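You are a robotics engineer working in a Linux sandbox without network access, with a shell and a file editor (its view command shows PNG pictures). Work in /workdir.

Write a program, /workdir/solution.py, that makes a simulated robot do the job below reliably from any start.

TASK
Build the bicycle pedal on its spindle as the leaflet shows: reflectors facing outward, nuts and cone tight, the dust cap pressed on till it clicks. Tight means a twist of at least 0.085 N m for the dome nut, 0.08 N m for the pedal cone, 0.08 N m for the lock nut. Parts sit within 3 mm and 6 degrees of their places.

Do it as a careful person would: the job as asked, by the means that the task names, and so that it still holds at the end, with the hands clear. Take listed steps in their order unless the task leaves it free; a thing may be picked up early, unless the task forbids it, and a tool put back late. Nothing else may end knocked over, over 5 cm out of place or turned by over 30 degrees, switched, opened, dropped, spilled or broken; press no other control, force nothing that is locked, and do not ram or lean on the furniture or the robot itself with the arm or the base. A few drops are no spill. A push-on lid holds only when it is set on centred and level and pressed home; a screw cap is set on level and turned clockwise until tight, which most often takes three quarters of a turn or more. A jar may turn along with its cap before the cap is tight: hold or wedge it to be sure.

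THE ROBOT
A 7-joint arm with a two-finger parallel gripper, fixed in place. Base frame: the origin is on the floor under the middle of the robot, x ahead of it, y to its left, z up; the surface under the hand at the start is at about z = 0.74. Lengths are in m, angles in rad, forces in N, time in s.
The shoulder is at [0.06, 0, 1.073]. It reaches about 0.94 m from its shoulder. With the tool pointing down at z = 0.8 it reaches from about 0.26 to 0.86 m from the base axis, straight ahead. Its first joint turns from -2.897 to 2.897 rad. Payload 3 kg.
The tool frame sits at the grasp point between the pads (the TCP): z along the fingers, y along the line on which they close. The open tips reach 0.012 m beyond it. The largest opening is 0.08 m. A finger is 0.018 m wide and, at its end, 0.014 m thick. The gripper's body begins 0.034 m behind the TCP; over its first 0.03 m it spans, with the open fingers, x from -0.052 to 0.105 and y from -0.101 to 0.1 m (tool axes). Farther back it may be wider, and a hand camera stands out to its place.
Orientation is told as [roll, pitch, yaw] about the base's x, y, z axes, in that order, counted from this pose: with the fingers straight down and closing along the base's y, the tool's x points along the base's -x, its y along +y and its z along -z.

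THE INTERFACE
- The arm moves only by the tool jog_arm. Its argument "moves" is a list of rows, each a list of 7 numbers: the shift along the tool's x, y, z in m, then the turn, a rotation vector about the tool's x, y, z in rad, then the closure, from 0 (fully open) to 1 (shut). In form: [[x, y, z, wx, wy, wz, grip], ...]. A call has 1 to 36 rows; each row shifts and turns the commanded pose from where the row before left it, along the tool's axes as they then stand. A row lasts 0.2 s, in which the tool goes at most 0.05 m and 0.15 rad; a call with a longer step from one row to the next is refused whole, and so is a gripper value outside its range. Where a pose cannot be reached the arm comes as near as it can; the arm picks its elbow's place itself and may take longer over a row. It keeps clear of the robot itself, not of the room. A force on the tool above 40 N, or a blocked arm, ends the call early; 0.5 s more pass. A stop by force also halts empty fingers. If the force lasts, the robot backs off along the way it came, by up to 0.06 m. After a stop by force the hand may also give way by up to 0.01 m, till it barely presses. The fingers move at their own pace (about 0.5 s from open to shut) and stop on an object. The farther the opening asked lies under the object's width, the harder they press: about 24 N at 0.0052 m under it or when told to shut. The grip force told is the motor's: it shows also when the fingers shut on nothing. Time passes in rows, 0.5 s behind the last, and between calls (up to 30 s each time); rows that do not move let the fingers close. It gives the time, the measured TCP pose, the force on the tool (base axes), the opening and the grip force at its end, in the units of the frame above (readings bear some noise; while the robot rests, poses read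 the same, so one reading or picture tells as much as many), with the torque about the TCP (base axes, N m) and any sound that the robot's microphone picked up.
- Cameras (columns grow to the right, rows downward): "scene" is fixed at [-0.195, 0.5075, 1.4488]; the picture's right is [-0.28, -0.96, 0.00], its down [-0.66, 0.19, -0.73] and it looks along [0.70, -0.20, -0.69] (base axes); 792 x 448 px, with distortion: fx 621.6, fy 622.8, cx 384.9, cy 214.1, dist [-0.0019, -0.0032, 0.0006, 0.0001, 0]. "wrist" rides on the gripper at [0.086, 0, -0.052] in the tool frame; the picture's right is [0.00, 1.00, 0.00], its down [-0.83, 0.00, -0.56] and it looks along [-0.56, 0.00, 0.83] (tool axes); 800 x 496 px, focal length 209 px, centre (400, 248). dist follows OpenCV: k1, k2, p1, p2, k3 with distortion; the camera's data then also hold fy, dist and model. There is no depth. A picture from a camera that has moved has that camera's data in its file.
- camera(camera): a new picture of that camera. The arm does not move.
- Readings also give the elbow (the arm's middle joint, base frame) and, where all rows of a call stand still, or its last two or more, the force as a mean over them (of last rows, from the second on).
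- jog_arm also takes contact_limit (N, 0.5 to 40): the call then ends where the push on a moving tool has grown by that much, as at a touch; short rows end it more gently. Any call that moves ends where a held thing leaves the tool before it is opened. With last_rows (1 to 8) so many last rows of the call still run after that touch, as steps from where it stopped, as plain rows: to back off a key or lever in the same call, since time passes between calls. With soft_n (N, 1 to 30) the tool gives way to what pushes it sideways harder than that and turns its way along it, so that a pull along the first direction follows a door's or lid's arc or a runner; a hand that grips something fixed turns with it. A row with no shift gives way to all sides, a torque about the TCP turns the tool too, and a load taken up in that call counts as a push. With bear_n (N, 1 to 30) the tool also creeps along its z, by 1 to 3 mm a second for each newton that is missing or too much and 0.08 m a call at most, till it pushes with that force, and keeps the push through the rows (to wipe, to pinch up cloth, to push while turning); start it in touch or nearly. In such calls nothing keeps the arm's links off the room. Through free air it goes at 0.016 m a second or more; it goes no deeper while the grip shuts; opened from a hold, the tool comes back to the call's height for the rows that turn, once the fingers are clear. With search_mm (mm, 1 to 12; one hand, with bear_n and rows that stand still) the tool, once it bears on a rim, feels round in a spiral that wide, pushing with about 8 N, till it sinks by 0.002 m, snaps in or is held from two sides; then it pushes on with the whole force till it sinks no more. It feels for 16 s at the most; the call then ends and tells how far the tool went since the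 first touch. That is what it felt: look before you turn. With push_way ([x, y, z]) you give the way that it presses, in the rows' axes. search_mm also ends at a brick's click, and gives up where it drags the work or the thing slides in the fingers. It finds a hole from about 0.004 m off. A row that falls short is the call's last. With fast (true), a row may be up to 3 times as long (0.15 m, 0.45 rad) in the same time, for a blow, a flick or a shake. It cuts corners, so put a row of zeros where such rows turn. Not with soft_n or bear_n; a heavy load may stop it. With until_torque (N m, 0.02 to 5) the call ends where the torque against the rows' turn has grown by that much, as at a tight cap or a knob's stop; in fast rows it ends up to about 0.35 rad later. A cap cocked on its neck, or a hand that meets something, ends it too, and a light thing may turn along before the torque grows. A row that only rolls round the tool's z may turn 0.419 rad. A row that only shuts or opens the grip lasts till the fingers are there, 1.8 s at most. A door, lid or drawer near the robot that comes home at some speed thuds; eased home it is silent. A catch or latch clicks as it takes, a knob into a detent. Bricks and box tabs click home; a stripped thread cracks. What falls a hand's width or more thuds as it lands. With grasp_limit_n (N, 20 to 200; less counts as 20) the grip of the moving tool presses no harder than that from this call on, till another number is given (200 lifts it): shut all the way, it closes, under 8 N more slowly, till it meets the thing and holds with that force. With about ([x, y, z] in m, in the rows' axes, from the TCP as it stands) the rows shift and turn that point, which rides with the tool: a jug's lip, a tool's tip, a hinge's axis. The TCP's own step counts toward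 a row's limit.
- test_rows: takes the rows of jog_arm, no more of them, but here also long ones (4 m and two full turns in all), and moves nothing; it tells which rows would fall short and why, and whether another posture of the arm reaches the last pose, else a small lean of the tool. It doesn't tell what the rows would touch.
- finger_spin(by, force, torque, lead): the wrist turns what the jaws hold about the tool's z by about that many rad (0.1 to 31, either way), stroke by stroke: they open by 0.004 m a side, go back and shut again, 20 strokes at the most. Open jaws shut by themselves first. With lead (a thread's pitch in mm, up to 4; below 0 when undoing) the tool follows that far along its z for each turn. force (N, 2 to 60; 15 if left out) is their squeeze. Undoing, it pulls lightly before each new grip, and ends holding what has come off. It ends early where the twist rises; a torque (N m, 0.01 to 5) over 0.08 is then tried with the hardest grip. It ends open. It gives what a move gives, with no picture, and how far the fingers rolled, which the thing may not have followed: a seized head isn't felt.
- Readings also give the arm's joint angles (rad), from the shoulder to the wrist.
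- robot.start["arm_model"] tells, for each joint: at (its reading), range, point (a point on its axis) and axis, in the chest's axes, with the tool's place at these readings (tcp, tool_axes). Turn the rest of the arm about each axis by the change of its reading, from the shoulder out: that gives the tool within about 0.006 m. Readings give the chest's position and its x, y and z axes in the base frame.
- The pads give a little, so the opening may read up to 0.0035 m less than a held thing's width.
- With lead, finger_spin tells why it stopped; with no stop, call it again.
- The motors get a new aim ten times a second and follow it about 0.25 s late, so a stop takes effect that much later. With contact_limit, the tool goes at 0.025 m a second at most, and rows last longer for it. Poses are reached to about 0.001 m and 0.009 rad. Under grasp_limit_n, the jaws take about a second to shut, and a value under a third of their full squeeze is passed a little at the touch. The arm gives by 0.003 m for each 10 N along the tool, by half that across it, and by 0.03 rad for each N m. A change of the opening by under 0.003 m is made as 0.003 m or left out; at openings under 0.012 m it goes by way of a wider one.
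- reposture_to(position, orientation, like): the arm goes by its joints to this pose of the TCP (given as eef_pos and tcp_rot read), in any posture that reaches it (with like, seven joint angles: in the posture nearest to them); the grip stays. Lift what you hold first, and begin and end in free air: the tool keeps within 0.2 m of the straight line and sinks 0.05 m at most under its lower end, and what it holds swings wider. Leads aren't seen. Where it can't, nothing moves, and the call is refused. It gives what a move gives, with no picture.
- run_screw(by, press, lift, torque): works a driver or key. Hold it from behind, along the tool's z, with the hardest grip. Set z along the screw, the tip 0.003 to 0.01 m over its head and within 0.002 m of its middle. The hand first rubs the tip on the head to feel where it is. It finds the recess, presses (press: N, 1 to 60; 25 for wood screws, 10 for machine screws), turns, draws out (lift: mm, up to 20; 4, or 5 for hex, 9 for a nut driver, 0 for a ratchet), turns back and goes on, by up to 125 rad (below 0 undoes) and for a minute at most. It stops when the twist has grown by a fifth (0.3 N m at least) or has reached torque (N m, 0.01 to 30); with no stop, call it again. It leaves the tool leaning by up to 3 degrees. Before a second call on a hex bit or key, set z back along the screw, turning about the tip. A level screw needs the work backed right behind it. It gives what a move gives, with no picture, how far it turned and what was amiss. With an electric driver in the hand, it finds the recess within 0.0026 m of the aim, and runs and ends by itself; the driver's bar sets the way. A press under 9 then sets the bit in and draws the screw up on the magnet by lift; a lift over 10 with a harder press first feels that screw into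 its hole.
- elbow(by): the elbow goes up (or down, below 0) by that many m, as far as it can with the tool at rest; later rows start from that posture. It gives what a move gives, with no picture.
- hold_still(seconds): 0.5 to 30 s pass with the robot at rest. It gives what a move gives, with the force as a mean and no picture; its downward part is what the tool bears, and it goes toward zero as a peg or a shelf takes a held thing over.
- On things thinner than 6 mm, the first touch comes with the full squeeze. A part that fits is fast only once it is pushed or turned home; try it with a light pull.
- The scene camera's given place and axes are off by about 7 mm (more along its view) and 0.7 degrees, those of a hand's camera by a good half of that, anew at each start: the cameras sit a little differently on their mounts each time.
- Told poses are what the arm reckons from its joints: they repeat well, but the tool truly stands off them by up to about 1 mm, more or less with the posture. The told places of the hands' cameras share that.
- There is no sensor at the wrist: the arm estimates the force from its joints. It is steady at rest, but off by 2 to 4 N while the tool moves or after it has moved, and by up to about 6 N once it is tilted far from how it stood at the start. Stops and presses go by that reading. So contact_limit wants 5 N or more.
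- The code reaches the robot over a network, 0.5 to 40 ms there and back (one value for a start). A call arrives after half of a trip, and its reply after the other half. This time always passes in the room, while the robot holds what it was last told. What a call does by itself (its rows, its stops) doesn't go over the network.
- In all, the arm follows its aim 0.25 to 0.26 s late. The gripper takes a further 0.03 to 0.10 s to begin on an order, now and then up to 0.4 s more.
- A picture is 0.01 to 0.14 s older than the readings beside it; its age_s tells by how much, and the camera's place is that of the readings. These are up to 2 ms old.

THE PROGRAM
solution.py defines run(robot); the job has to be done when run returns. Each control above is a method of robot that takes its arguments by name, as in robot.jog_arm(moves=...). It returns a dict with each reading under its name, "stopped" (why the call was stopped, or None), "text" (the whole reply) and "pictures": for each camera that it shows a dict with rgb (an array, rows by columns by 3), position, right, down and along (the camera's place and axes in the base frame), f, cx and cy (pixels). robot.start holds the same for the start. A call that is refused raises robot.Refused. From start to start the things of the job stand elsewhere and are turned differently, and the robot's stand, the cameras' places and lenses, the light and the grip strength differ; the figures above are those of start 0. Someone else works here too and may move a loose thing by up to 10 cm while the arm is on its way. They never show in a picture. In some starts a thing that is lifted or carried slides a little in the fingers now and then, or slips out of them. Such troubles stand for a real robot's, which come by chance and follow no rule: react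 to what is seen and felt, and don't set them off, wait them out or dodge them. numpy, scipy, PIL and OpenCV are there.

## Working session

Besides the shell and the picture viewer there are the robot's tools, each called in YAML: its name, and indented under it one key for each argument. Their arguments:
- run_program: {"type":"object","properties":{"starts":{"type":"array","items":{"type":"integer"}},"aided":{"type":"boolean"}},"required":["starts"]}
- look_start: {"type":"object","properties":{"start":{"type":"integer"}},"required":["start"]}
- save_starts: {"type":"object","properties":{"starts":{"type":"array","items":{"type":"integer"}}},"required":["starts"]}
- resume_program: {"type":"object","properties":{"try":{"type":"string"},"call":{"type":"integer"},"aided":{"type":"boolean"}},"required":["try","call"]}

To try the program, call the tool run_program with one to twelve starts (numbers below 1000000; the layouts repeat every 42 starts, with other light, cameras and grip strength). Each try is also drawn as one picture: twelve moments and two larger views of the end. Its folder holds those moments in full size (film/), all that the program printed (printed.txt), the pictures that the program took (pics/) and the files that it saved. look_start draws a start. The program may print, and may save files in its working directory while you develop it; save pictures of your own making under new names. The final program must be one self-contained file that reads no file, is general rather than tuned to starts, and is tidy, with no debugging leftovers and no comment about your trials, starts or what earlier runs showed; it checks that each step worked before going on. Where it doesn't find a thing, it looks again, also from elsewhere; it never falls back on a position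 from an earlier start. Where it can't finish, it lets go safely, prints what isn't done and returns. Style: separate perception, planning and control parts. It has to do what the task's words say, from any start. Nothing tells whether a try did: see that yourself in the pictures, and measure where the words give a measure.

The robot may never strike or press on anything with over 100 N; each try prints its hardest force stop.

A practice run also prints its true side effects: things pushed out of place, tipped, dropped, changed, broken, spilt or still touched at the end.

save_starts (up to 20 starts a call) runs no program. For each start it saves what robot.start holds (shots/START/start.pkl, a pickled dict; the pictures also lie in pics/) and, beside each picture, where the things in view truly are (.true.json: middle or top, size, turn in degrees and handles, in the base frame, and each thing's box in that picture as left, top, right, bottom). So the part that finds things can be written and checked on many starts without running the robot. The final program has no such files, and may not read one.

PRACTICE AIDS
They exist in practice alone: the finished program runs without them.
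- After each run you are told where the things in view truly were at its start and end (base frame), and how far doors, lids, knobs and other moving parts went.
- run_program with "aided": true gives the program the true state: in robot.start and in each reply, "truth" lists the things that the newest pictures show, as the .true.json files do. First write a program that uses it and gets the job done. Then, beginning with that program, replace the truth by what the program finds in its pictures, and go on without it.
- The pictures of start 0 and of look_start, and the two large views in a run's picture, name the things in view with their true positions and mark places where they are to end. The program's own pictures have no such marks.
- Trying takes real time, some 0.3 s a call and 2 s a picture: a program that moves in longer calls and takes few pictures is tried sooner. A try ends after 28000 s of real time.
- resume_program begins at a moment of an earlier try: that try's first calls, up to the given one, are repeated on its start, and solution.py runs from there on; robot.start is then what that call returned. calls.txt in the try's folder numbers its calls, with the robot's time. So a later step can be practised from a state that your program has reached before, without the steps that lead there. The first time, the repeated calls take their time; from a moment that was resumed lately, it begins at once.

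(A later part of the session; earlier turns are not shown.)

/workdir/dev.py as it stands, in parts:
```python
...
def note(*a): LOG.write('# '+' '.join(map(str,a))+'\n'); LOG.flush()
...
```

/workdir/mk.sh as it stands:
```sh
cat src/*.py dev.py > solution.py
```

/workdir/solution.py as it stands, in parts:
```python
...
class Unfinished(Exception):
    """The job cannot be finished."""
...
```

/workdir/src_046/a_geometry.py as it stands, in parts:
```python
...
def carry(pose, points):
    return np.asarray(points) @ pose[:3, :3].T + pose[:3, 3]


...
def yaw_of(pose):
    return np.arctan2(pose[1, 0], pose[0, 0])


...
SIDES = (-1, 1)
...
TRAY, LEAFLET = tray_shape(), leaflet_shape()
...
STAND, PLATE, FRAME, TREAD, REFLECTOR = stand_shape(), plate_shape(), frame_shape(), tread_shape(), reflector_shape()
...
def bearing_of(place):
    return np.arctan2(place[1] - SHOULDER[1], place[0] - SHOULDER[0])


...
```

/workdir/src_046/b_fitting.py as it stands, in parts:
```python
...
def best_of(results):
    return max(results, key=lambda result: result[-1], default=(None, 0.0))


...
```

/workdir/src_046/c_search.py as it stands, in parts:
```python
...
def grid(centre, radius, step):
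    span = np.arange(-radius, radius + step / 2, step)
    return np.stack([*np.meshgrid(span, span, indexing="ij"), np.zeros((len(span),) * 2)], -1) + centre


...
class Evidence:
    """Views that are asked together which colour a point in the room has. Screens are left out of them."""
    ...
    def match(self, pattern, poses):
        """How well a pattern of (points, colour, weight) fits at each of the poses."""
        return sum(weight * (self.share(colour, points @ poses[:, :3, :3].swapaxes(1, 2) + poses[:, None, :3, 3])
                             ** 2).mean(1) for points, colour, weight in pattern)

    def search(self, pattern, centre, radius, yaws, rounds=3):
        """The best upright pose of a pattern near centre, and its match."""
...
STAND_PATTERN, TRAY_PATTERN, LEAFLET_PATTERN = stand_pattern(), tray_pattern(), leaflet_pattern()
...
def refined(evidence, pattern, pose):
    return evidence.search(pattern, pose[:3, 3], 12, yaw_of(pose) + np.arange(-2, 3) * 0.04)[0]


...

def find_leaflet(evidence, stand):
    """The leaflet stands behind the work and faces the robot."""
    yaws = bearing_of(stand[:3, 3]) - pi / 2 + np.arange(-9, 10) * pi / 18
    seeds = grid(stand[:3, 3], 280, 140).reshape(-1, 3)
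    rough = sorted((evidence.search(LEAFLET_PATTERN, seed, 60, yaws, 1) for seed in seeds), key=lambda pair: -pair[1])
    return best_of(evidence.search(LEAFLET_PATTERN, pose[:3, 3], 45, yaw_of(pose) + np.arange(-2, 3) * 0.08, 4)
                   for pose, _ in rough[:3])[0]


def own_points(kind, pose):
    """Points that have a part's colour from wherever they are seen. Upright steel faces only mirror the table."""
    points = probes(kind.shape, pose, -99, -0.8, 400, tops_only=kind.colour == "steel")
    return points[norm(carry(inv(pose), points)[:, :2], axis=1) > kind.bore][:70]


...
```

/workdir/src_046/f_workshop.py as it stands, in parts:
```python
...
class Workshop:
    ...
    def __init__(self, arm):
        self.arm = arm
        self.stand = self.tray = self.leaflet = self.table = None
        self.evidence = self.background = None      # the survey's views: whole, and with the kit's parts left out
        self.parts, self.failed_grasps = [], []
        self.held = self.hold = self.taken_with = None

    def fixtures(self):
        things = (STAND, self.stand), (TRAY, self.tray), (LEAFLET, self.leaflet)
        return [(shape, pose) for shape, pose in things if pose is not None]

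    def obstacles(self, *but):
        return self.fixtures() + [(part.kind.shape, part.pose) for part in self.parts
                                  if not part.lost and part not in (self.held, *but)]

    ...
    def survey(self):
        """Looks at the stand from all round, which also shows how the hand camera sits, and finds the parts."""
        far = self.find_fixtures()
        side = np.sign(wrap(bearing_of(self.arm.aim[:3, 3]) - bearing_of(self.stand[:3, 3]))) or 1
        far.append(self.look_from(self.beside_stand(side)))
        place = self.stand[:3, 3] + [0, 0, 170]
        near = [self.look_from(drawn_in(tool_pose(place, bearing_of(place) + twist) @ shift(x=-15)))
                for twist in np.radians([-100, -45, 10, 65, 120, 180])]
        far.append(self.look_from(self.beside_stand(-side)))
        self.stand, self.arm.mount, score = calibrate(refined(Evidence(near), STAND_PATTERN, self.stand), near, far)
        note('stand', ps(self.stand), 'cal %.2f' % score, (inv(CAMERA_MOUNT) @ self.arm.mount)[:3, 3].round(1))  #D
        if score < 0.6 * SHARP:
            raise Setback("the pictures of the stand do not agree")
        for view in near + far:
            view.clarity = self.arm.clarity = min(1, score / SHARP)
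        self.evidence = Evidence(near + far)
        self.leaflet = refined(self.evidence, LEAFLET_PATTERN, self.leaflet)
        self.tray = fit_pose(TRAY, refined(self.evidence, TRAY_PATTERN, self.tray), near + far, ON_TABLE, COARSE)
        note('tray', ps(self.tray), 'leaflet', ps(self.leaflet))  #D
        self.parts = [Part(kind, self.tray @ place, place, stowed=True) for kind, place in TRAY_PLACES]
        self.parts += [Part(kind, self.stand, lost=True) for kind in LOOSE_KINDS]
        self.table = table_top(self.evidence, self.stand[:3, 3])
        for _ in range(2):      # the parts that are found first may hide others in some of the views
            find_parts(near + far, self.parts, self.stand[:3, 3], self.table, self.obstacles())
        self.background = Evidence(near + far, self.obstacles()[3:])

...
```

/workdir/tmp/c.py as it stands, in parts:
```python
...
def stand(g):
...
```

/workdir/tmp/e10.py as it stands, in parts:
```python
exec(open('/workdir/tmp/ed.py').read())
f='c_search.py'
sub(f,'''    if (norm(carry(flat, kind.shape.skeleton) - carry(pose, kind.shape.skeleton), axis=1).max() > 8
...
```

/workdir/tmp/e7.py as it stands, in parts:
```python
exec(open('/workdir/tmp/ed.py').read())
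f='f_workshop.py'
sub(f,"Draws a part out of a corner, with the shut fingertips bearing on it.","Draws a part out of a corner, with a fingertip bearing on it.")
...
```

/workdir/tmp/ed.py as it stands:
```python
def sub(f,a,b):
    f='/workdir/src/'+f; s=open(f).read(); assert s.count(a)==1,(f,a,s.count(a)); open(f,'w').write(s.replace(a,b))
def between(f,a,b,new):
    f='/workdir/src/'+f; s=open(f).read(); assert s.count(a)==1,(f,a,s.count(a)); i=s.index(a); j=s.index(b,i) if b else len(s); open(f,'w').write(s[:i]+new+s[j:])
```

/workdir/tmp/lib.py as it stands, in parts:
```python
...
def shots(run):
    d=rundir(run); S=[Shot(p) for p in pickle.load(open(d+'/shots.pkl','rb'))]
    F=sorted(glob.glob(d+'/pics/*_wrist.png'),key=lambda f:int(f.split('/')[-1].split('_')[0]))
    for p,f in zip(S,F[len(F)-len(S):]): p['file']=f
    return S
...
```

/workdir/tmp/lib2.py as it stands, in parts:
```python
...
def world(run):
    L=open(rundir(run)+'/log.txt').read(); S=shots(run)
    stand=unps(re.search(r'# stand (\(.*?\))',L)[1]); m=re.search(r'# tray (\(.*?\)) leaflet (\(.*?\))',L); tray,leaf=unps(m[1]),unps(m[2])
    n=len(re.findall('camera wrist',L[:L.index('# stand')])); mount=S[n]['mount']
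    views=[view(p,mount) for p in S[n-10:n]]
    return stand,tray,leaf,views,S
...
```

View /workdir/tmp/m1.png

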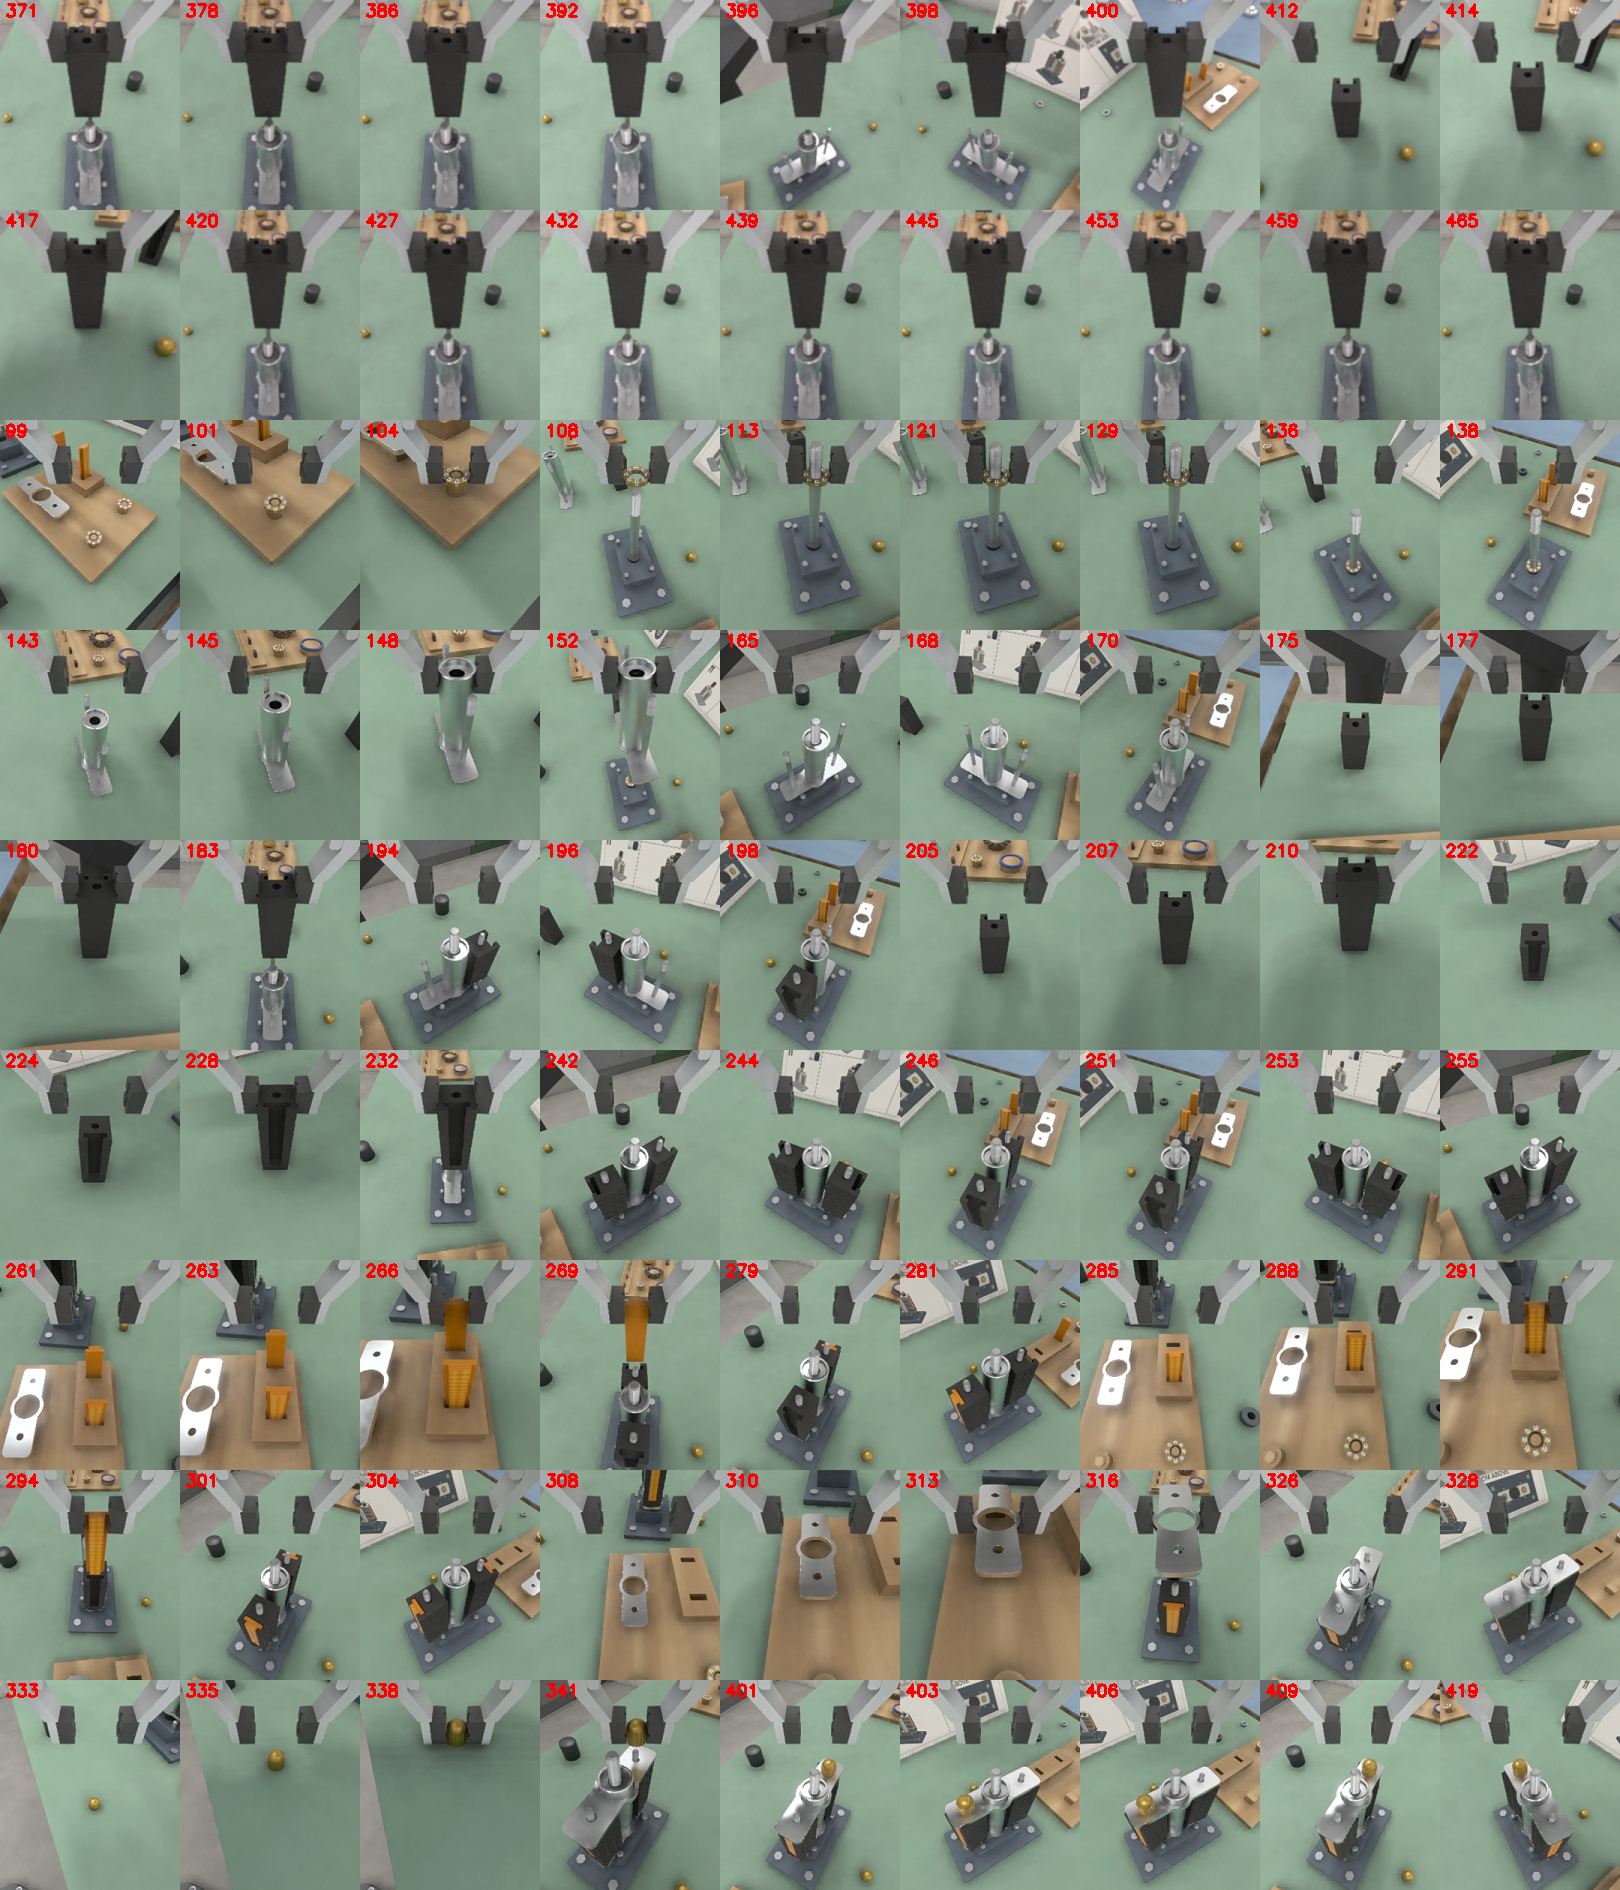

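```bash
cd /workdir; cat dev.py; cat tmp/ed.py; cat src/b_fitting.py
```

```text
# ---- development helpers ----
import pickle,time
T0=time.time()
SHOTS=[]; LOG=open('log.txt','w')
class Spy:
    def __init__(s,robot): s.r=robot; s.start=robot.start; s.Refused=robot.Refused; s.last=robot.start; s.n=0
    def __getattr__(s,name):
        def call(**kw):
            d=getattr(s.r,name)(**kw); s.n+=1
            if name=='camera':
                p=dict(d['pictures'][kw['camera']]); p['tag']=str(s.n); p['cam']=kw['camera']; p['read']={k:v for k,v in s.last.items() if k not in('pictures','truth')}; p['truth']=d.get('truth'); p['mount']=s.arm.mount; del p['rgb']; SHOTS.append(p)
                LOG.write('%d camera %s shot %d\n'%(s.n,kw['camera'],len(SHOTS)-1))
            else:
                if 'eef_pos' in d: s.last=d
                LOG.write('%d r%.0f %s %s %s\n'%(s.n,time.time()-T0,name,{k:(len(v) if k=='moves' else v) for k,v in kw.items()},brief(d)))
            LOG.flush(); return d
        return call
def brief(d):
    if 'eef_pos' not in d: return d['text']
    x={k:v for k,v in d.items() if k not in ('stopped','text','time','eef_pos','tcp_rot','wrist_force','moment','finger_gap','grasp_force','joint angles','elbow',"joints allow a turn about the tool's z of",'chest position','chest axes','pictures','truth','mean force','arm_model')}
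    return 't%.0f %s %s F%s M%s g%.1f/%.0f %s'%(d['time'],np.round(np.array(d['eef_pos'])*1000,1),d['tcp_rot'],d['wrist_force'],d['moment'],d['finger_gap']*1000,d['grasp_force'],'q%.2f '%d['joint angles'][2]+str(x).replace('; the commanded pose now lies on the row\'s line, as far along as the tool got','').replace('the force on the tool changed by as much as was asked','touch') if x else 'q%.2f'%d['joint angles'][2])
def dump(): pickle.dump(SHOTS,open('shots.pkl','wb'))
def tag(t): SHOTS[-1]['tag']=t
def ps(T): return '(%.2f %.2f %.2f yaw %.1f tilt %.1f %.1f)'%(*T[:3,3],np.degrees(yaw_of(T)),np.degrees(T[0,2]),np.degrees(T[1,2]))

def note(*a): LOG.write('# '+' '.join(map(str,a))+'\n'); LOG.flush()
D=np.radians
cv2.setNumThreads(1)
DROPS=0
def inject(asm,step):
    """practice only: let go of the part somewhere early on its way"""
    shop,arm=asm.shop,asm.arm
    rng=np.random.default_rng(int(abs(shop.stand[0,3]))*100+len(asm.done))
    if rng.random()>DROPS*(1.3 if step.kind.tall else .8)/13: return
    def travel(goal):
        if not (shop.held is step.part and norm((goal-shop.stand)[:2,3])<60): return Workshop.travel(shop,goal)
        del shop.travel
        rows,poses=arm.rows_to(route(arm.aim,goal,arm.gap,shop.obstacles(),shop.load()),40,.14)
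        k=int(rng.integers(0,min(12,max(1,len(rows)-3)))); rows=[[0.]*6+[1.]]*2+rows[:k+2]
        rows=[r[:6]+[1-(arm.gap+12)/OPEN if i>=k else 1.] for i,r in enumerate(rows)]
        arm.reading=arm.call('jog_arm',moves=rows); arm.aim=arm.measured; arm.jaws(0)
        note('INJECTED',step.name,k,arm.aim[:3,3].round()); raise Dropped
    shop.travel=travel
def sub(f,a,b):
    f='/workdir/src/'+f; s=open(f).read(); assert s.count(a)==1,(f,a,s.count(a)); open(f,'w').write(s.replace(a,b))
def between(f,a,b,new):
    f='/workdir/src/'+f; s=open(f).read(); assert s.count(a)==1,(f,a,s.count(a)); i=s.index(a); j=s.index(b,i) if b else len(s); open(f,'w').write(s[:i]+new+s[j:])


# ======================================================================================
# Perception
# ======================================================================================

class View:
    """A picture with its camera. For the hand camera, also the tool's pose and the jaws' opening."""

    def __init__(self, picture, mount=None, gap=None, clarity=1.0):
        self.image = np.ascontiguousarray(picture["rgb"], np.uint8)
        self.clarity = clarity      # how well its edges show, counted against those of a sharp camera
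        self.focal = np.array([picture["f"], picture.get("fy", picture["f"])])
        self.centre = np.array([picture["cx"], picture["cy"]]) - 0.5
        axes = np.array([picture["right"], picture["down"], picture["along"]]).T
        self.camera = make_pose(axes, 1000 * np.asarray(picture["position"]))
        self.hand = []
        if mount is not None:
            self.tool = self.camera @ inv(CAMERA_MOUNT)
            self.camera = self.tool @ mount
            self.hand = [(hand_shape(round(gap)), self.tool)]

    @property
    def eye(self):
        return self.camera[:3, 3]

    def project(self, points):
        local = (points - self.eye) @ self.camera[:3, :3]
        return local[..., :2] / local[..., 2:].clip(min=1e-3) * self.focal + self.centre

    def frames(self, pixels, border=3):
        return ((pixels >= border) & (pixels < np.array(self.image.shape[1::-1]) - 1 - border)).all(-1)

    def blocked(self, points, things):
        hidden = np.zeros(len(points), bool)
        for shape, pose in [*self.hand, *things]:
            back = inv(pose)
            hidden |= shape.hides(carry(back, points), carry(back, self.eye), grow=0.5)
        return hidden

    def silhouettes(self, things):
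        """The picture's mask of the hand and the things."""
        mask = np.zeros(self.image.shape[:2], np.uint8)
        for shape, pose in [*self.hand, *things]:
            for points in shape.wireframes:
                points = carry(pose, points)
                points = points[(points - self.eye) @ self.camera[:3, 2] > 2]
                if len(points) > 2:
                    cv2.fillConvexPoly(mask, cv2.convexHull(self.project(points).round().astype(np.int32)), 1)
        return cv2.dilate(mask, np.ones((5, 5)))

    def model_edges(self, shape, pose, things=()):
        """The edge points of a shape that this view can show, their pixels and the edges' normals there."""
        eye = carry(inv(pose), self.eye)
        local, tangents = shape.edges(eye)
        points = carry(pose, local)
        pixels = self.project(points)
        along = self.project(carry(pose, local + 0.1 * tangents)) - pixels
        normals = along[:, ::-1] * [1, -1] / norm(along, axis=1, keepdims=True).clip(min=1e-9)
        shown = self.frames(pixels) & ~shape.hides(local, eye) & ~self.blocked(points, things)
        return points[shown], pixels[shown], normals[shown]

    def nearest_edges(self, pixels, normals, reach):
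        """How far along each normal the picture has an edge, and how distinct that is (0 to 1)."""
        steps = np.arange(-reach - 2, reach + 2.01, 0.25)
        sideways = normals[:, ::-1] * [-1, 1]
        profile = 0
        for offset in (-0.8, 0, 0.8):
            places = (pixels + offset * sideways)[:, None] + steps[:, None] * normals[:, None]
            profile += cv2.remap(self.image, places.astype(np.float32), None, cv2.INTER_CUBIC,
                                 borderMode=cv2.BORDER_REPLICATE) / np.float32(3)
        slope = 4 * norm(gaussian_filter1d(profile, 2.0, axis=1, order=1), axis=2)
        before, middle, after, steps = slope[:, :-2], slope[:, 1:-1], slope[:, 2:], steps[1:-1]
        peaks = (middle >= before) & (middle > after) & (middle > 3) & (abs(steps) <= reach)
        merit = peaks * np.sqrt(middle) * np.exp(-0.72 * (steps / reach) ** 2)
        best = np.arange(len(pixels)), merit.argmax(1)
        a, b, c = before[best], middle[best], after[best]
        offsets = steps[best[1]] + 0.125 * (a - c) / np.minimum(a - 2 * b + c, -1e-6)
        return offsets.clip(-reach, reach), peaks[best] * b ** 2 / (b ** 2 + 100)


def nudged(pose, step):
    """The pose shifted along, and turned about, the base's axes at its own origin."""
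    return shift(*(pose[:3, 3] + step[:3])) @ turn(*step[3:]) @ shift(*-pose[:3, 3]) @ pose


def edge_equations(view, shape, pose, things, reach):
    """Edge misses in pixels, their weights, and their derivatives by the shape's and the camera's pose."""
    points, pixels, normals = view.model_edges(shape, pose, things)
    if len(points) == 0:
        return np.zeros(0), np.zeros(0), np.zeros((0, 12))
    misses, weights = view.nearest_edges(pixels, normals, reach)
    local = carry(inv(view.camera), points)
    across = normals * view.focal / local[:, 2:]
    by_local = np.c_[across, -(across * local[:, :2]).sum(1) / local[:, 2]]
    by_point = by_local @ view.camera[:3, :3].T
    return misses, weights, np.c_[by_point, np.cross(points - pose[:3, 3], by_point),
                                  -by_local, -np.cross(local, by_local)]


def robust_step(misses, weights, slopes, reach, sigma, so_far):
    """The parameter step that best explains the edge misses, held back by a prior of the given spread."""
    step = np.zeros(len(sigma))
    for _ in range(5):
        trust = weights / (1 + ((misses - slopes @ step) / (reach / 4)) ** 2) / (reach / 2) ** 2
        normal = (slopes.T * trust) @ slopes + np.diag(sigma ** -2.0)
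        step = np.linalg.solve(normal, (slopes.T * trust) @ misses - so_far / sigma ** 2)
    return step


ON_TABLE = np.array([20, 20, 0.02, 1e-5, 1e-5, 0.5])
ROUND_ABOUT = np.c_[np.r_[polygon(2, 6), polygon(4, 12)], np.zeros(18)]
FINE, COARSE = (2.5, 2, 1.5, 1.5), (6, 5, 4, 3, 2.5, 2, 1.5, 1.5)


def fit_pose(shape, guess, views, sigma=ON_TABLE, reaches=FINE, things=(), axes=np.eye(3), pivot=np.eye(4)):
    """Pulls a shape's edges onto those of the pictures.

    sigma is the guess's spread along axes, and about axes through the shape's own point pivot.
    """
    basis = np.kron(np.eye(2), axes)
    total = np.zeros(6)
    for reach in (*reaches, None):
        pose = nudged(guess @ pivot, basis @ total) @ inv(pivot)
        if reach is None:
            return pose
        misses, weights, slopes = map(np.concatenate, zip(*(edge_equations(v, shape, pose, things, reach)
                                                            for v in views)))
        slopes[:, 3:6] -= np.cross((pose @ pivot - pose)[:3, 3], slopes[:, :3])
        total += robust_step(misses, weights, slopes[:, :6] @ basis, reach, np.asarray(sigma, float), total)


def agreement(shape, pose, views, things=()):
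    """The share of a shape's edges that the pictures show where they should be (0 to 1)."""
    misses, weights, _ = map(np.concatenate, zip(*(edge_equations(v, shape, pose, things, 1.5) for v in views)))
    return np.sum(np.sqrt(weights) * np.exp(-(misses / 0.8) ** 2)) / max(len(misses), 25) / views[0].clarity


def best_of(results):
    return max(results, key=lambda result: result[-1], default=(None, 0.0))


def best_fit(shape, guesses, views, sigma, things=(), restarts=(), bonus=lambda pose: 0, **how):
    """The pose that agrees best, a bonus counted in, and its agreement.

    A fit may catch on a neighbouring edge, so the best ones are begun anew, shifted by each of the restarts.
    """
    def fitted(guess, reaches):
        pose = fit_pose(shape, guess, views, sigma, reaches, things, **how)
        return pose, agreement(shape, pose, views, things) + bonus(pose)

    def leaders(count):
        return [pose for pose, _ in sorted(results, key=lambda result: -result[1])[:count]]

    results = [fitted(guess, reaches) for guess in guesses for reaches in ((5, 3.5, 2.5), (2.5, 2))]
    results += [fitted(shift(*restart) @ pose, (2.5, 2)) for pose in leaders(2) for restart in restarts]
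    pose, merit = best_of(fitted(pose, FINE) for pose in leaders(4))
    return pose, merit - bonus(pose)


def fit_mount(stand, mount, views, reaches, swing):
    """Pulls the stand's pose and the hand camera's mount onto the views; returns both, and their agreement."""
    sigma = np.array([20, 20, 0.02, 1e-5, 1e-5, 0.5, 10, 10, 10, swing, swing, swing])
    total = np.zeros(12)
    for reach in (*reaches, None):
        pose, true_mount = nudged(stand, total[:6]), mount @ shift(*total[6:9]) @ turn(*total[9:])
        for view in views:
            view.camera = view.tool @ true_mount
        if reach is None:
            return pose, true_mount, agreement(STAND, pose, views)
        misses, weights, slopes = map(np.concatenate, zip(*(edge_equations(v, STAND, pose, (), reach)
                                                            for v in views)))
        total += robust_step(misses, weights, slopes, reach, sigma, total)


def calibrate(stand, near, far):
    """Finds the stand's pose and the hand camera's true mount together, from views round the stand and from afar."""
    guesses = [CAMERA_MOUNT @ shift(x, y, z) for x in (-4, 0, 4) for y in (-4, 0, 4) for z in (-7, 0, 7)]
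    rough = sorted((fit_mount(stand, mount, near, (5, 4, 3, 2.5), 3e-4) for mount in guesses), key=lambda r: -r[2])
    stand, mount, _ = best_of(fit_mount(*result[:2], near, (3, 2.5, 2, 1.5), 0.002) for result in rough[:4])
    return fit_mount(stand, mount, near + far, (2.5, 2, 2, 1.5, 1.5, 1.5), 0.01)
```

```bash
cd /workdir; python3 - <<'P'
exec(open('tmp/ed.py').read())
between('c_search.py','def find_leaflet(','def own_points(','''def best_leaflet(evidence, seeds, yaws):
    rough = [evidence.search(LEAFLET_PATTERN, seed, 60, yaws, 1) for seed in seeds.reshape(-1, 3)]
    return best_of(evidence.search(LEAFLET_PATTERN, pose[:3, 3], 45, yaw_of(pose) + np.arange(-2, 3) * 0.08, 4)
                   for pose, _ in sorted(rough, key=lambda pair: -pair[1])[:3])


def find_leaflet(evidence, stand):
    """The leaflet stands behind the work and faces the robot."""
    yaws = bearing_of(stand[:3, 3]) - pi / 2 + np.arange(-9, 10) * pi / 18
    return best_leaflet(evidence, grid(stand[:3, 3], 280, 140), yaws)[0]


def other_leaflets(evidence, leaflet):
    """The poses of other kits' leaflets that stand on the same table, to either side of the pedal's."""
    yaws = yaw_of(leaflet) + np.arange(-3, 4) * 0.15
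    found = (best_leaflet(evidence, carry(leaflet, grid([660 * side, 0, 0], 210, 140)), yaws) for side in SIDES)
    return [pose for pose, match in found if match > 0.75]


''')
sub('f_workshop.py','''        self.parts, self.failed_grasps = [], []
''','''        self.other_leaflets, self.parts, self.failed_grasps = [], [], []
''')
sub('f_workshop.py','''        things = (STAND, self.stand), (TRAY, self.tray), (LEAFLET, self.leaflet)
''','''        things = (STAND, self.stand), (TRAY, self.tray), *product([LEAFLET], [self.leaflet, *self.other_leaflets])
''')
sub('f_workshop.py','''        self.leaflet = refined(self.evidence, LEAFLET_PATTERN, self.leaflet)
''','''        self.leaflet = refined(self.evidence, LEAFLET_PATTERN, self.leaflet)
        self.other_leaflets = other_leaflets(self.evidence, self.leaflet)
        note('others', *map(ps, self.other_leaflets))  #D
''')
sub('f_workshop.py','self.obstacles()[3:])','self.obstacles()[len(self.fixtures()):])')
P
grep -n "obstacles()\[\|fixtures()\|obstacles\[\|screens\[" src/*.py
cat > tmp/n2.py <<'P'
exec(open('/workdir/tmp/lib3.py').read())
import time
R={}
for d in sorted(glob.glob('/workdir/runs/0[234]*'))[::-1]:
    run=d.split('/')[-1]; s=int(run.split('start')[1])
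    if not glob.glob(d+'/shots.pkl') or run[:3] in ('038','039','040','041','044') or run[:3]<'029': continue
    try: stand,tray,leaf,views,S=world(run)
    except Exception as e: continue
    ev=Evidence(views); o=other_leaflets(ev,leaf)
    R.setdefault(s%42,[]).append(' '.join('(%.0f %.0f %.0f %.2f)'%(*p[:2,3],np.degrees(yaw_of(p)),ev.match(LEAFLET_PATTERN,p[None])[0]) for p in o) or 'NONE')
for k in sorted(R): print(k,' | '.join(R[k]))
P
python3 tmp/n2.py; cat tmp/dry.py
```

```text
src/f_workshop.py:22:        return self.fixtures() + [(part.kind.shape, part.pose) for part in self.parts
src/f_workshop.py:99:        far = self.find_fixtures()
src/f_workshop.py:123:        self.background = Evidence(near + far, self.obstacles()[len(self.fixtures()):])
src/f_workshop.py:147:        evidence = Evidence(views, [thing for thing in self.obstacles()[2:] if steel or not is_ground(*thing)])
src/f_workshop.py:409:            room = Room(self.table, self.evidence, [*self.fixtures(), (WHOLE_PEDAL, self.stand)])
0 (61 1035 -46 0.99) | (71 1025 -45 1.07)
1 (-107 1210 -45 0.97) | (-103 1199 -45 0.96)
2 (70 1310 -44 1.02) | (76 1305 -46 1.02)
3 (40 1128 -45 1.02) | (35 1135 -45 1.03) | (40 1128 -45 1.03) | (39 1131 -45 1.03)
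4 (-0 1237 -44 0.96) | (1 1235 -45 0.97)
5 (-101 1198 -45 0.91) | (-107 1206 -44 0.96) | (-105 1201 -46 0.95)
6 (1270 -37 -135 1.08) | (1269 -39 -135 1.05)
7 (-32 1199 -44 0.94) | (-35 1200 -45 1.01)
8 (-39 1137 -44 1.03) | (-32 1127 -45 0.97) | (-40 1138 -44 1.04)
9 (-73 1241 -44 0.99) | (-68 1238 -45 0.95)
10 (924 872 -90 1.03) | (927 875 -89 1.02) | (927 877 -89 1.02)
11 (74 1234 -45 1.02) | (77 1236 -45 1.02) | (77 1236 -45 1.02)
12 (-2 1163 -45 1.02) | (-2 1172 -44 1.02)
13 (143 1231 -44 1.05) | (145 1234 -46 1.05)
14 (40 1199 -45 1.02) | (39 1199 -45 1.02)
15 (1170 -67 -135 1.04) | (1172 -66 -134 1.08)
16 (-34 1268 -45 0.99) | (-34 1271 -45 0.88) | (-34 1274 -46 0.88)
17 (64 1100 -45 1.02)
18 (-38 1282 -44 0.98)
19 (3 1305 -45 0.97)
20 (825 1024 -90 1.03) | (826 1023 -90 1.04)
21 (112 1198 -45 1.03) | (110 1199 -46 1.03) | (110 1201 -46 1.03) | (110 1200 -45 1.03)
22 (1239 -69 -134 1.03)
23 (-33 1131 -46 1.08) | (-33 1129 -45 1.08)
24 (-68 1165 -45 0.98) | (-76 1172 -44 0.99) | (-76 1174 -44 0.99) | (-75 1171 -44 0.99)
25 (10 1212 -44 0.85)
26 (73 1168 -45 1.13) | (72 1173 -45 1.13)
27 (73 1235 -45 1.01) | (73 1235 -45 1.02) | (67 1244 -44 1.01)
28 (978 830 -89 1.00)
29 (-31 1200 -45 1.01)
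30 (-28 1270 -43 0.99) | (-35 1269 -45 0.99) | (-34 1272 -45 0.97) | (-35 1272 -45 0.96)
31 (-37 1204 -45 1.05)
32 (-34 1131 -45 1.02) | (-34 1130 -45 1.02)
33 (-104 1269 -45 1.00) | (-104 1271 -45 0.95)
34 (36 1129 -45 1.01)
35 (829 978 -89 0.95)
36 (-241 677 2 0.92) | (-246 674 1 0.92)
37 (-34 1279 -44 1.01) | (-38 1276 -44 1.00) | (-39 1277 -45 0.99)
38 (-2 1240 -44 1.00)
39 (923 774 -90 1.03)
40 (69 1168 -45 1.01)
41 (35 1273 -45 0.95) | (38 1269 -45 0.96)
# planner-only dry run over the 42 layouts. usage: dry.py srcdir layouts
import sys
SRC=sys.argv[1] if len(sys.argv)>1 and sys.argv[1].startswith('src') else 'src'
exec(open('/workdir/tmp/lib.py').read().replace('/workdir/src/','/workdir/'+SRC+'/'))
def inject(*a): pass
NAME={'pedal frame':FRAME_KIND,'rubber tread':TREAD_KIND,'dome nut':DOME_KIND,'pedal cone':CONE_KIND,'lock nut':LOCK_NUT_KIND,'dust cap':CAP_KIND}
W=pickle.load(open('/workdir/tmp/worlds42.pkl','rb'))
class Bare:
    def __init__(s,table,things): s.table,s.things=table,things
    def ever(s,c,p): return ((s.table.distance(p*[1,1,0]+[0,0,740])<0)&np.all([sh.distance(carry(inv(at),p*[1,1,0]+[0,0,742]))>0 for sh,at in s.things],0)).astype(float)
class FakeArm:
    gap=80
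    def can_reach(s,*g): return True
    def move(s,*g,**k): s.aim=g[-1]; return True
    go=reach_down=move
    def jaws(s,g): s.gap=g
    def raise_elbow(s): pass
    measured=property(lambda s:s.aim)
class Dry(Workshop):
    def travel(s,goal): s.arm.aim=goal
    def check_hold(s): pass
    def locate(s,part): part.lost=False; return True
    def pick(s,part,plan):
        g=plan(); c=clearances(g.tool,g.gap,s.obstacles(part)); tips=fingertips(g.tool,g.gap)
        s.log.append([part.kind.name,round(float(c.min()),1),round(float((s.room(part).ground(tips)-tips)[:,2].max()),1),round(np.degrees(tilt_of(g.tool@POINTING_DOWN))),None])
        s.held,s.hold,s.taken_with,part.stowed=part,inv(g.tool)@part.pose,g,False; s.arm.aim=shift(z=25)@g.tool; s.arm.gap=g.width
    def put_down(s):
        p=s.held; Workshop.put_down(s); s.log[-1][-1]=round(float(-s.table.distance(on_table(p.pose[:3,3])))); p.lost=False
def dry_shop(n):
    st,lf,tray,poses=W[n]; arm=FakeArm(); arm.aim=lookout(st[:3,3]); s=Dry(arm); s.log=[]
    s.stand,s.leaflet,s.tray=st,lf,tray
    yaw=np.round(yaw_of(lf)/(pi/4))*pi/4; F=upright(0,0,0,yaw); ty=carry(inv(F),tray[:3,3])
    s.table=Shape().solid(rectangle(ty[0]-1000,ty[0]+165,365,1100),0,1480,F)
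    s.parts=[Part(k,tray@p,p,stowed=True) for k,p in TRAY_PLACES]+[Part(NAME[k],p) for k,p in poses]
    s.evidence=Bare(s.table,s.fixtures()+[(TRAY,F@shift(ty[0]-680,520,740))]); return s
def build(s,a,upto=13):
    while a.to_do and len(a.done)<upto:
        step=a.to_do[0]; step.part=a.choose_part(step); s.fetch(step.part)
        seat=a.best_seat(step,s.hold)[0]
        if seat is None: s.log.append(['NOSEAT',0,0,0,0]); seat=a.seat_of(step)
        step.part.pose,step.part.fitted,s.held=seat,True,None; s.arm.aim=shift(z=60)@seat@inv(s.hold); a.done.append(a.to_do.pop(0))
if __name__=='__main__' and sys.argv[0].endswith('dry.py'):
    tot=0; edges=[]
    for n in eval(sys.argv[2]):
        s=dry_shop(n); a=Assembly(s); err=''
        try: s.clear_the_way(); build(s,a)
        except (Setback,Unfinished) as e: err='FAIL '+str(e)
        odd=[tuple(l) for l in s.log if l[-1] is not None and (l[1]<5 or l[-1]<90) or l[1]<3 or l[2]>0]; mv=[l[-1] for l in s.log if l[-1] is not None]; tot+=len(mv); edges+=mv
        print(n,len(mv),*odd,err,flush=True)
    print('moves',tot,'edge',np.percentile(edges,[0,25,50,75]))
```

```bash
cd /workdir; python3 - <<'P'
s=open('dev.py').read()
s=s.replace("DROPS=0\n","DROPS=0\nSTOP=99\n").replace("    shop,arm=asm.shop,asm.arm\n","    shop,arm=asm.shop,asm.arm\n    if len(asm.done)>=STOP: raise Unfinished('practice stop')\n",1)
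open('dev.py','w').write(s)
P
sh mk.sh; sed -i 's/^STOP=99/STOP=4/' solution.py
```

```text
(no output)
```

run_program:
  starts: [1040,1044]
  aided: true

```text
start 1040: the program ran to its end; ended at 505 s after 339 calls; force stops 0; side effects: none; picture: runs/047_start1040/film.png
truly, at the start (base frame, m): pedal ball race middle [0.434, 0.282, 0.762], turned -63.0 degrees; pedal ball race middle [0.487, 0.318, 0.762], turned -63.0 degrees; pedal frame middle [-0.035, 0.606, 0.782], turned 114.0 degrees; rubber tread middle [0.177, 0.466, 0.774], turned -76.0 degrees; pedal reflector middle [0.432, 0.424, 0.779], turned 117.0 degrees; rubber tread middle [0.215, 0.374, 0.774], turned -56.0 degrees; pedal reflector middle [0.455, 0.38, 0.779], turned -63.0 degrees; end plate middle [0.39, 0.363, 0.764], turned -63.0 degrees; dome nut middle [0.182, 0.604, 0.747], turned -173.0 degrees; dome nut middle [0.12, 0.465, 0.747], turned -144.0 degrees; pedal cone middle [0.369, 0.182, 0.745], turned 154.0 degrees; lock nut middle [0.431, 0.6, 0.744], turned -144.0 degrees; dust cap middle [0.236, 0.686, 0.757], turned -118.0 degrees; pedal parts board middle [0.431, 0.35, 0.753], turned -63.0 degrees
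truly, at the end (base frame, m): pedal ball race middle [0.487, 0.318, 0.762], turned -63.0 degrees; pedal frame middle [0.289, 0.5, 0.821], turned 134.0 degrees; rubber tread middle [0.31, 0.479, 0.816], turned -46.0 degrees; pedal reflector middle [0.432, 0.424, 0.779], turned 117.0 degrees; rubber tread middle [0.268, 0.521, 0.816], turned 133.0 degrees; pedal reflector middle [0.455, 0.38, 0.779], turned -63.0 degrees; end plate middle [0.39, 0.363, 0.764], turned -63.0 degrees; dome nut middle [0.182, 0.604, 0.747], turned -173.0 degrees; dome nut middle [0.12, 0.465, 0.747], turned -144.0 degrees; pedal cone middle [0.369, 0.182, 0.745], turned 154.0 degrees; lock nut middle [0.431, 0.6, 0.744], turned -144.0 degrees; dust cap middle [0.236, 0.686, 0.757], turned -118.0 degrees; pedal parts board middle [0.431, 0.35, 0.753], turned -63.0 degrees; pedal leaflet middle [0.56, 0.675, 0.873], turned -49.0 degrees
Setback: the tread sticks 82 mm over its seat.
Stopped: practice stop.
Not done: the reflector is not fitted; the reflector is not fitted; the end plate is not fitted; the dome nut is not fitted; the dome nut is not fitted; the upper ball race is not fitted; the cone is not fitted; the lock nut is not fitted; the dust cap is not fitted.

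start 1044: the program ran to its end; ended at 446 s after 241 calls; force stops 0; side effects: none; picture: runs/047_start1044/film.png
truly, at the start (base frame, m): pedal ball race middle [0.641, 0.427, 0.762], turned 30.0 degrees; pedal ball race middle [0.604, 0.478, 0.762], turned 30.0 degrees; pedal frame middle [0.163, 0.308, 0.782], turned 148.0 degrees; rubber tread middle [0.408, 0.537, 0.774], turned 15.0 degrees; pedal reflector middle [0.5, 0.417, 0.779], turned -150.0 degrees; rubber tread middle [0.373, 0.342, 0.774], turned -171.0 degrees; pedal reflector middle [0.543, 0.442, 0.779], turned 30.0 degrees; end plate middle [0.563, 0.379, 0.764], turned 30.0 degrees; dome nut middle [0.582, 0.279, 0.747], turned -108.0 degrees; dome nut middle [0.374, 0.385, 0.747], turned 85.0 degrees; pedal cone middle [0.305, 0.454, 0.745], turned 99.0 degrees; lock nut middle [0.514, 0.289, 0.744], turned -165.0 degrees; dust cap middle [0.319, 0.511, 0.757], turned -43.0 degrees; snap ring middle [0.023, 0.498, 0.762], turned 0.0 degrees; hub ball race middle [0.02, 0.435, 0.762], turned 0.0 degrees; sprocket middle [-0.06, 0.468, 0.762], turned 10.0 degrees
truly, at the end (base frame, m): pedal ball race middle [0.641, 0.427, 0.762], turned 30.0 degrees; pedal frame middle [0.4, 0.458, 0.821], turned 179.0 degrees; rubber tread middle [0.371, 0.459, 0.816], turned 179.0 degrees; pedal reflector middle [0.5, 0.417, 0.779], turned -150.0 degrees; rubber tread middle [0.43, 0.458, 0.816], turned 0.0 degrees; pedal reflector middle [0.543, 0.442, 0.779], turned 30.0 degrees; end plate middle [0.563, 0.379, 0.764], turned 30.0 degrees; dome nut middle [0.582, 0.279, 0.747], turned -108.0 degrees; dome nut middle [0.374, 0.385, 0.747], turned 85.0 degrees;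 pedal cone middle [0.305, 0.454, 0.745], turned 99.0 degrees; lock nut middle [0.514, 0.289, 0.744], turned -165.0 degrees; dust cap middle [0.283, 0.546, 0.757], turned -47.0 degrees; pedal parts board middle [0.573, 0.42, 0.753], turned 30.0 degrees; pedal leaflet middle [0.465, 0.725, 0.873], turned 1.0 degrees
Setback: the part has left the fingers.
Setback: the tread is not where it was.
Stopped: practice stop.
Not done: the reflector is not fitted; the reflector is not fitted; the end plate is not fitted; the dome nut is not fitted; the dome nut is not fitted; the upper ball race is not fitted; the cone is not fitted; the lock nut is not fitted; the dust cap is not fitted.
```

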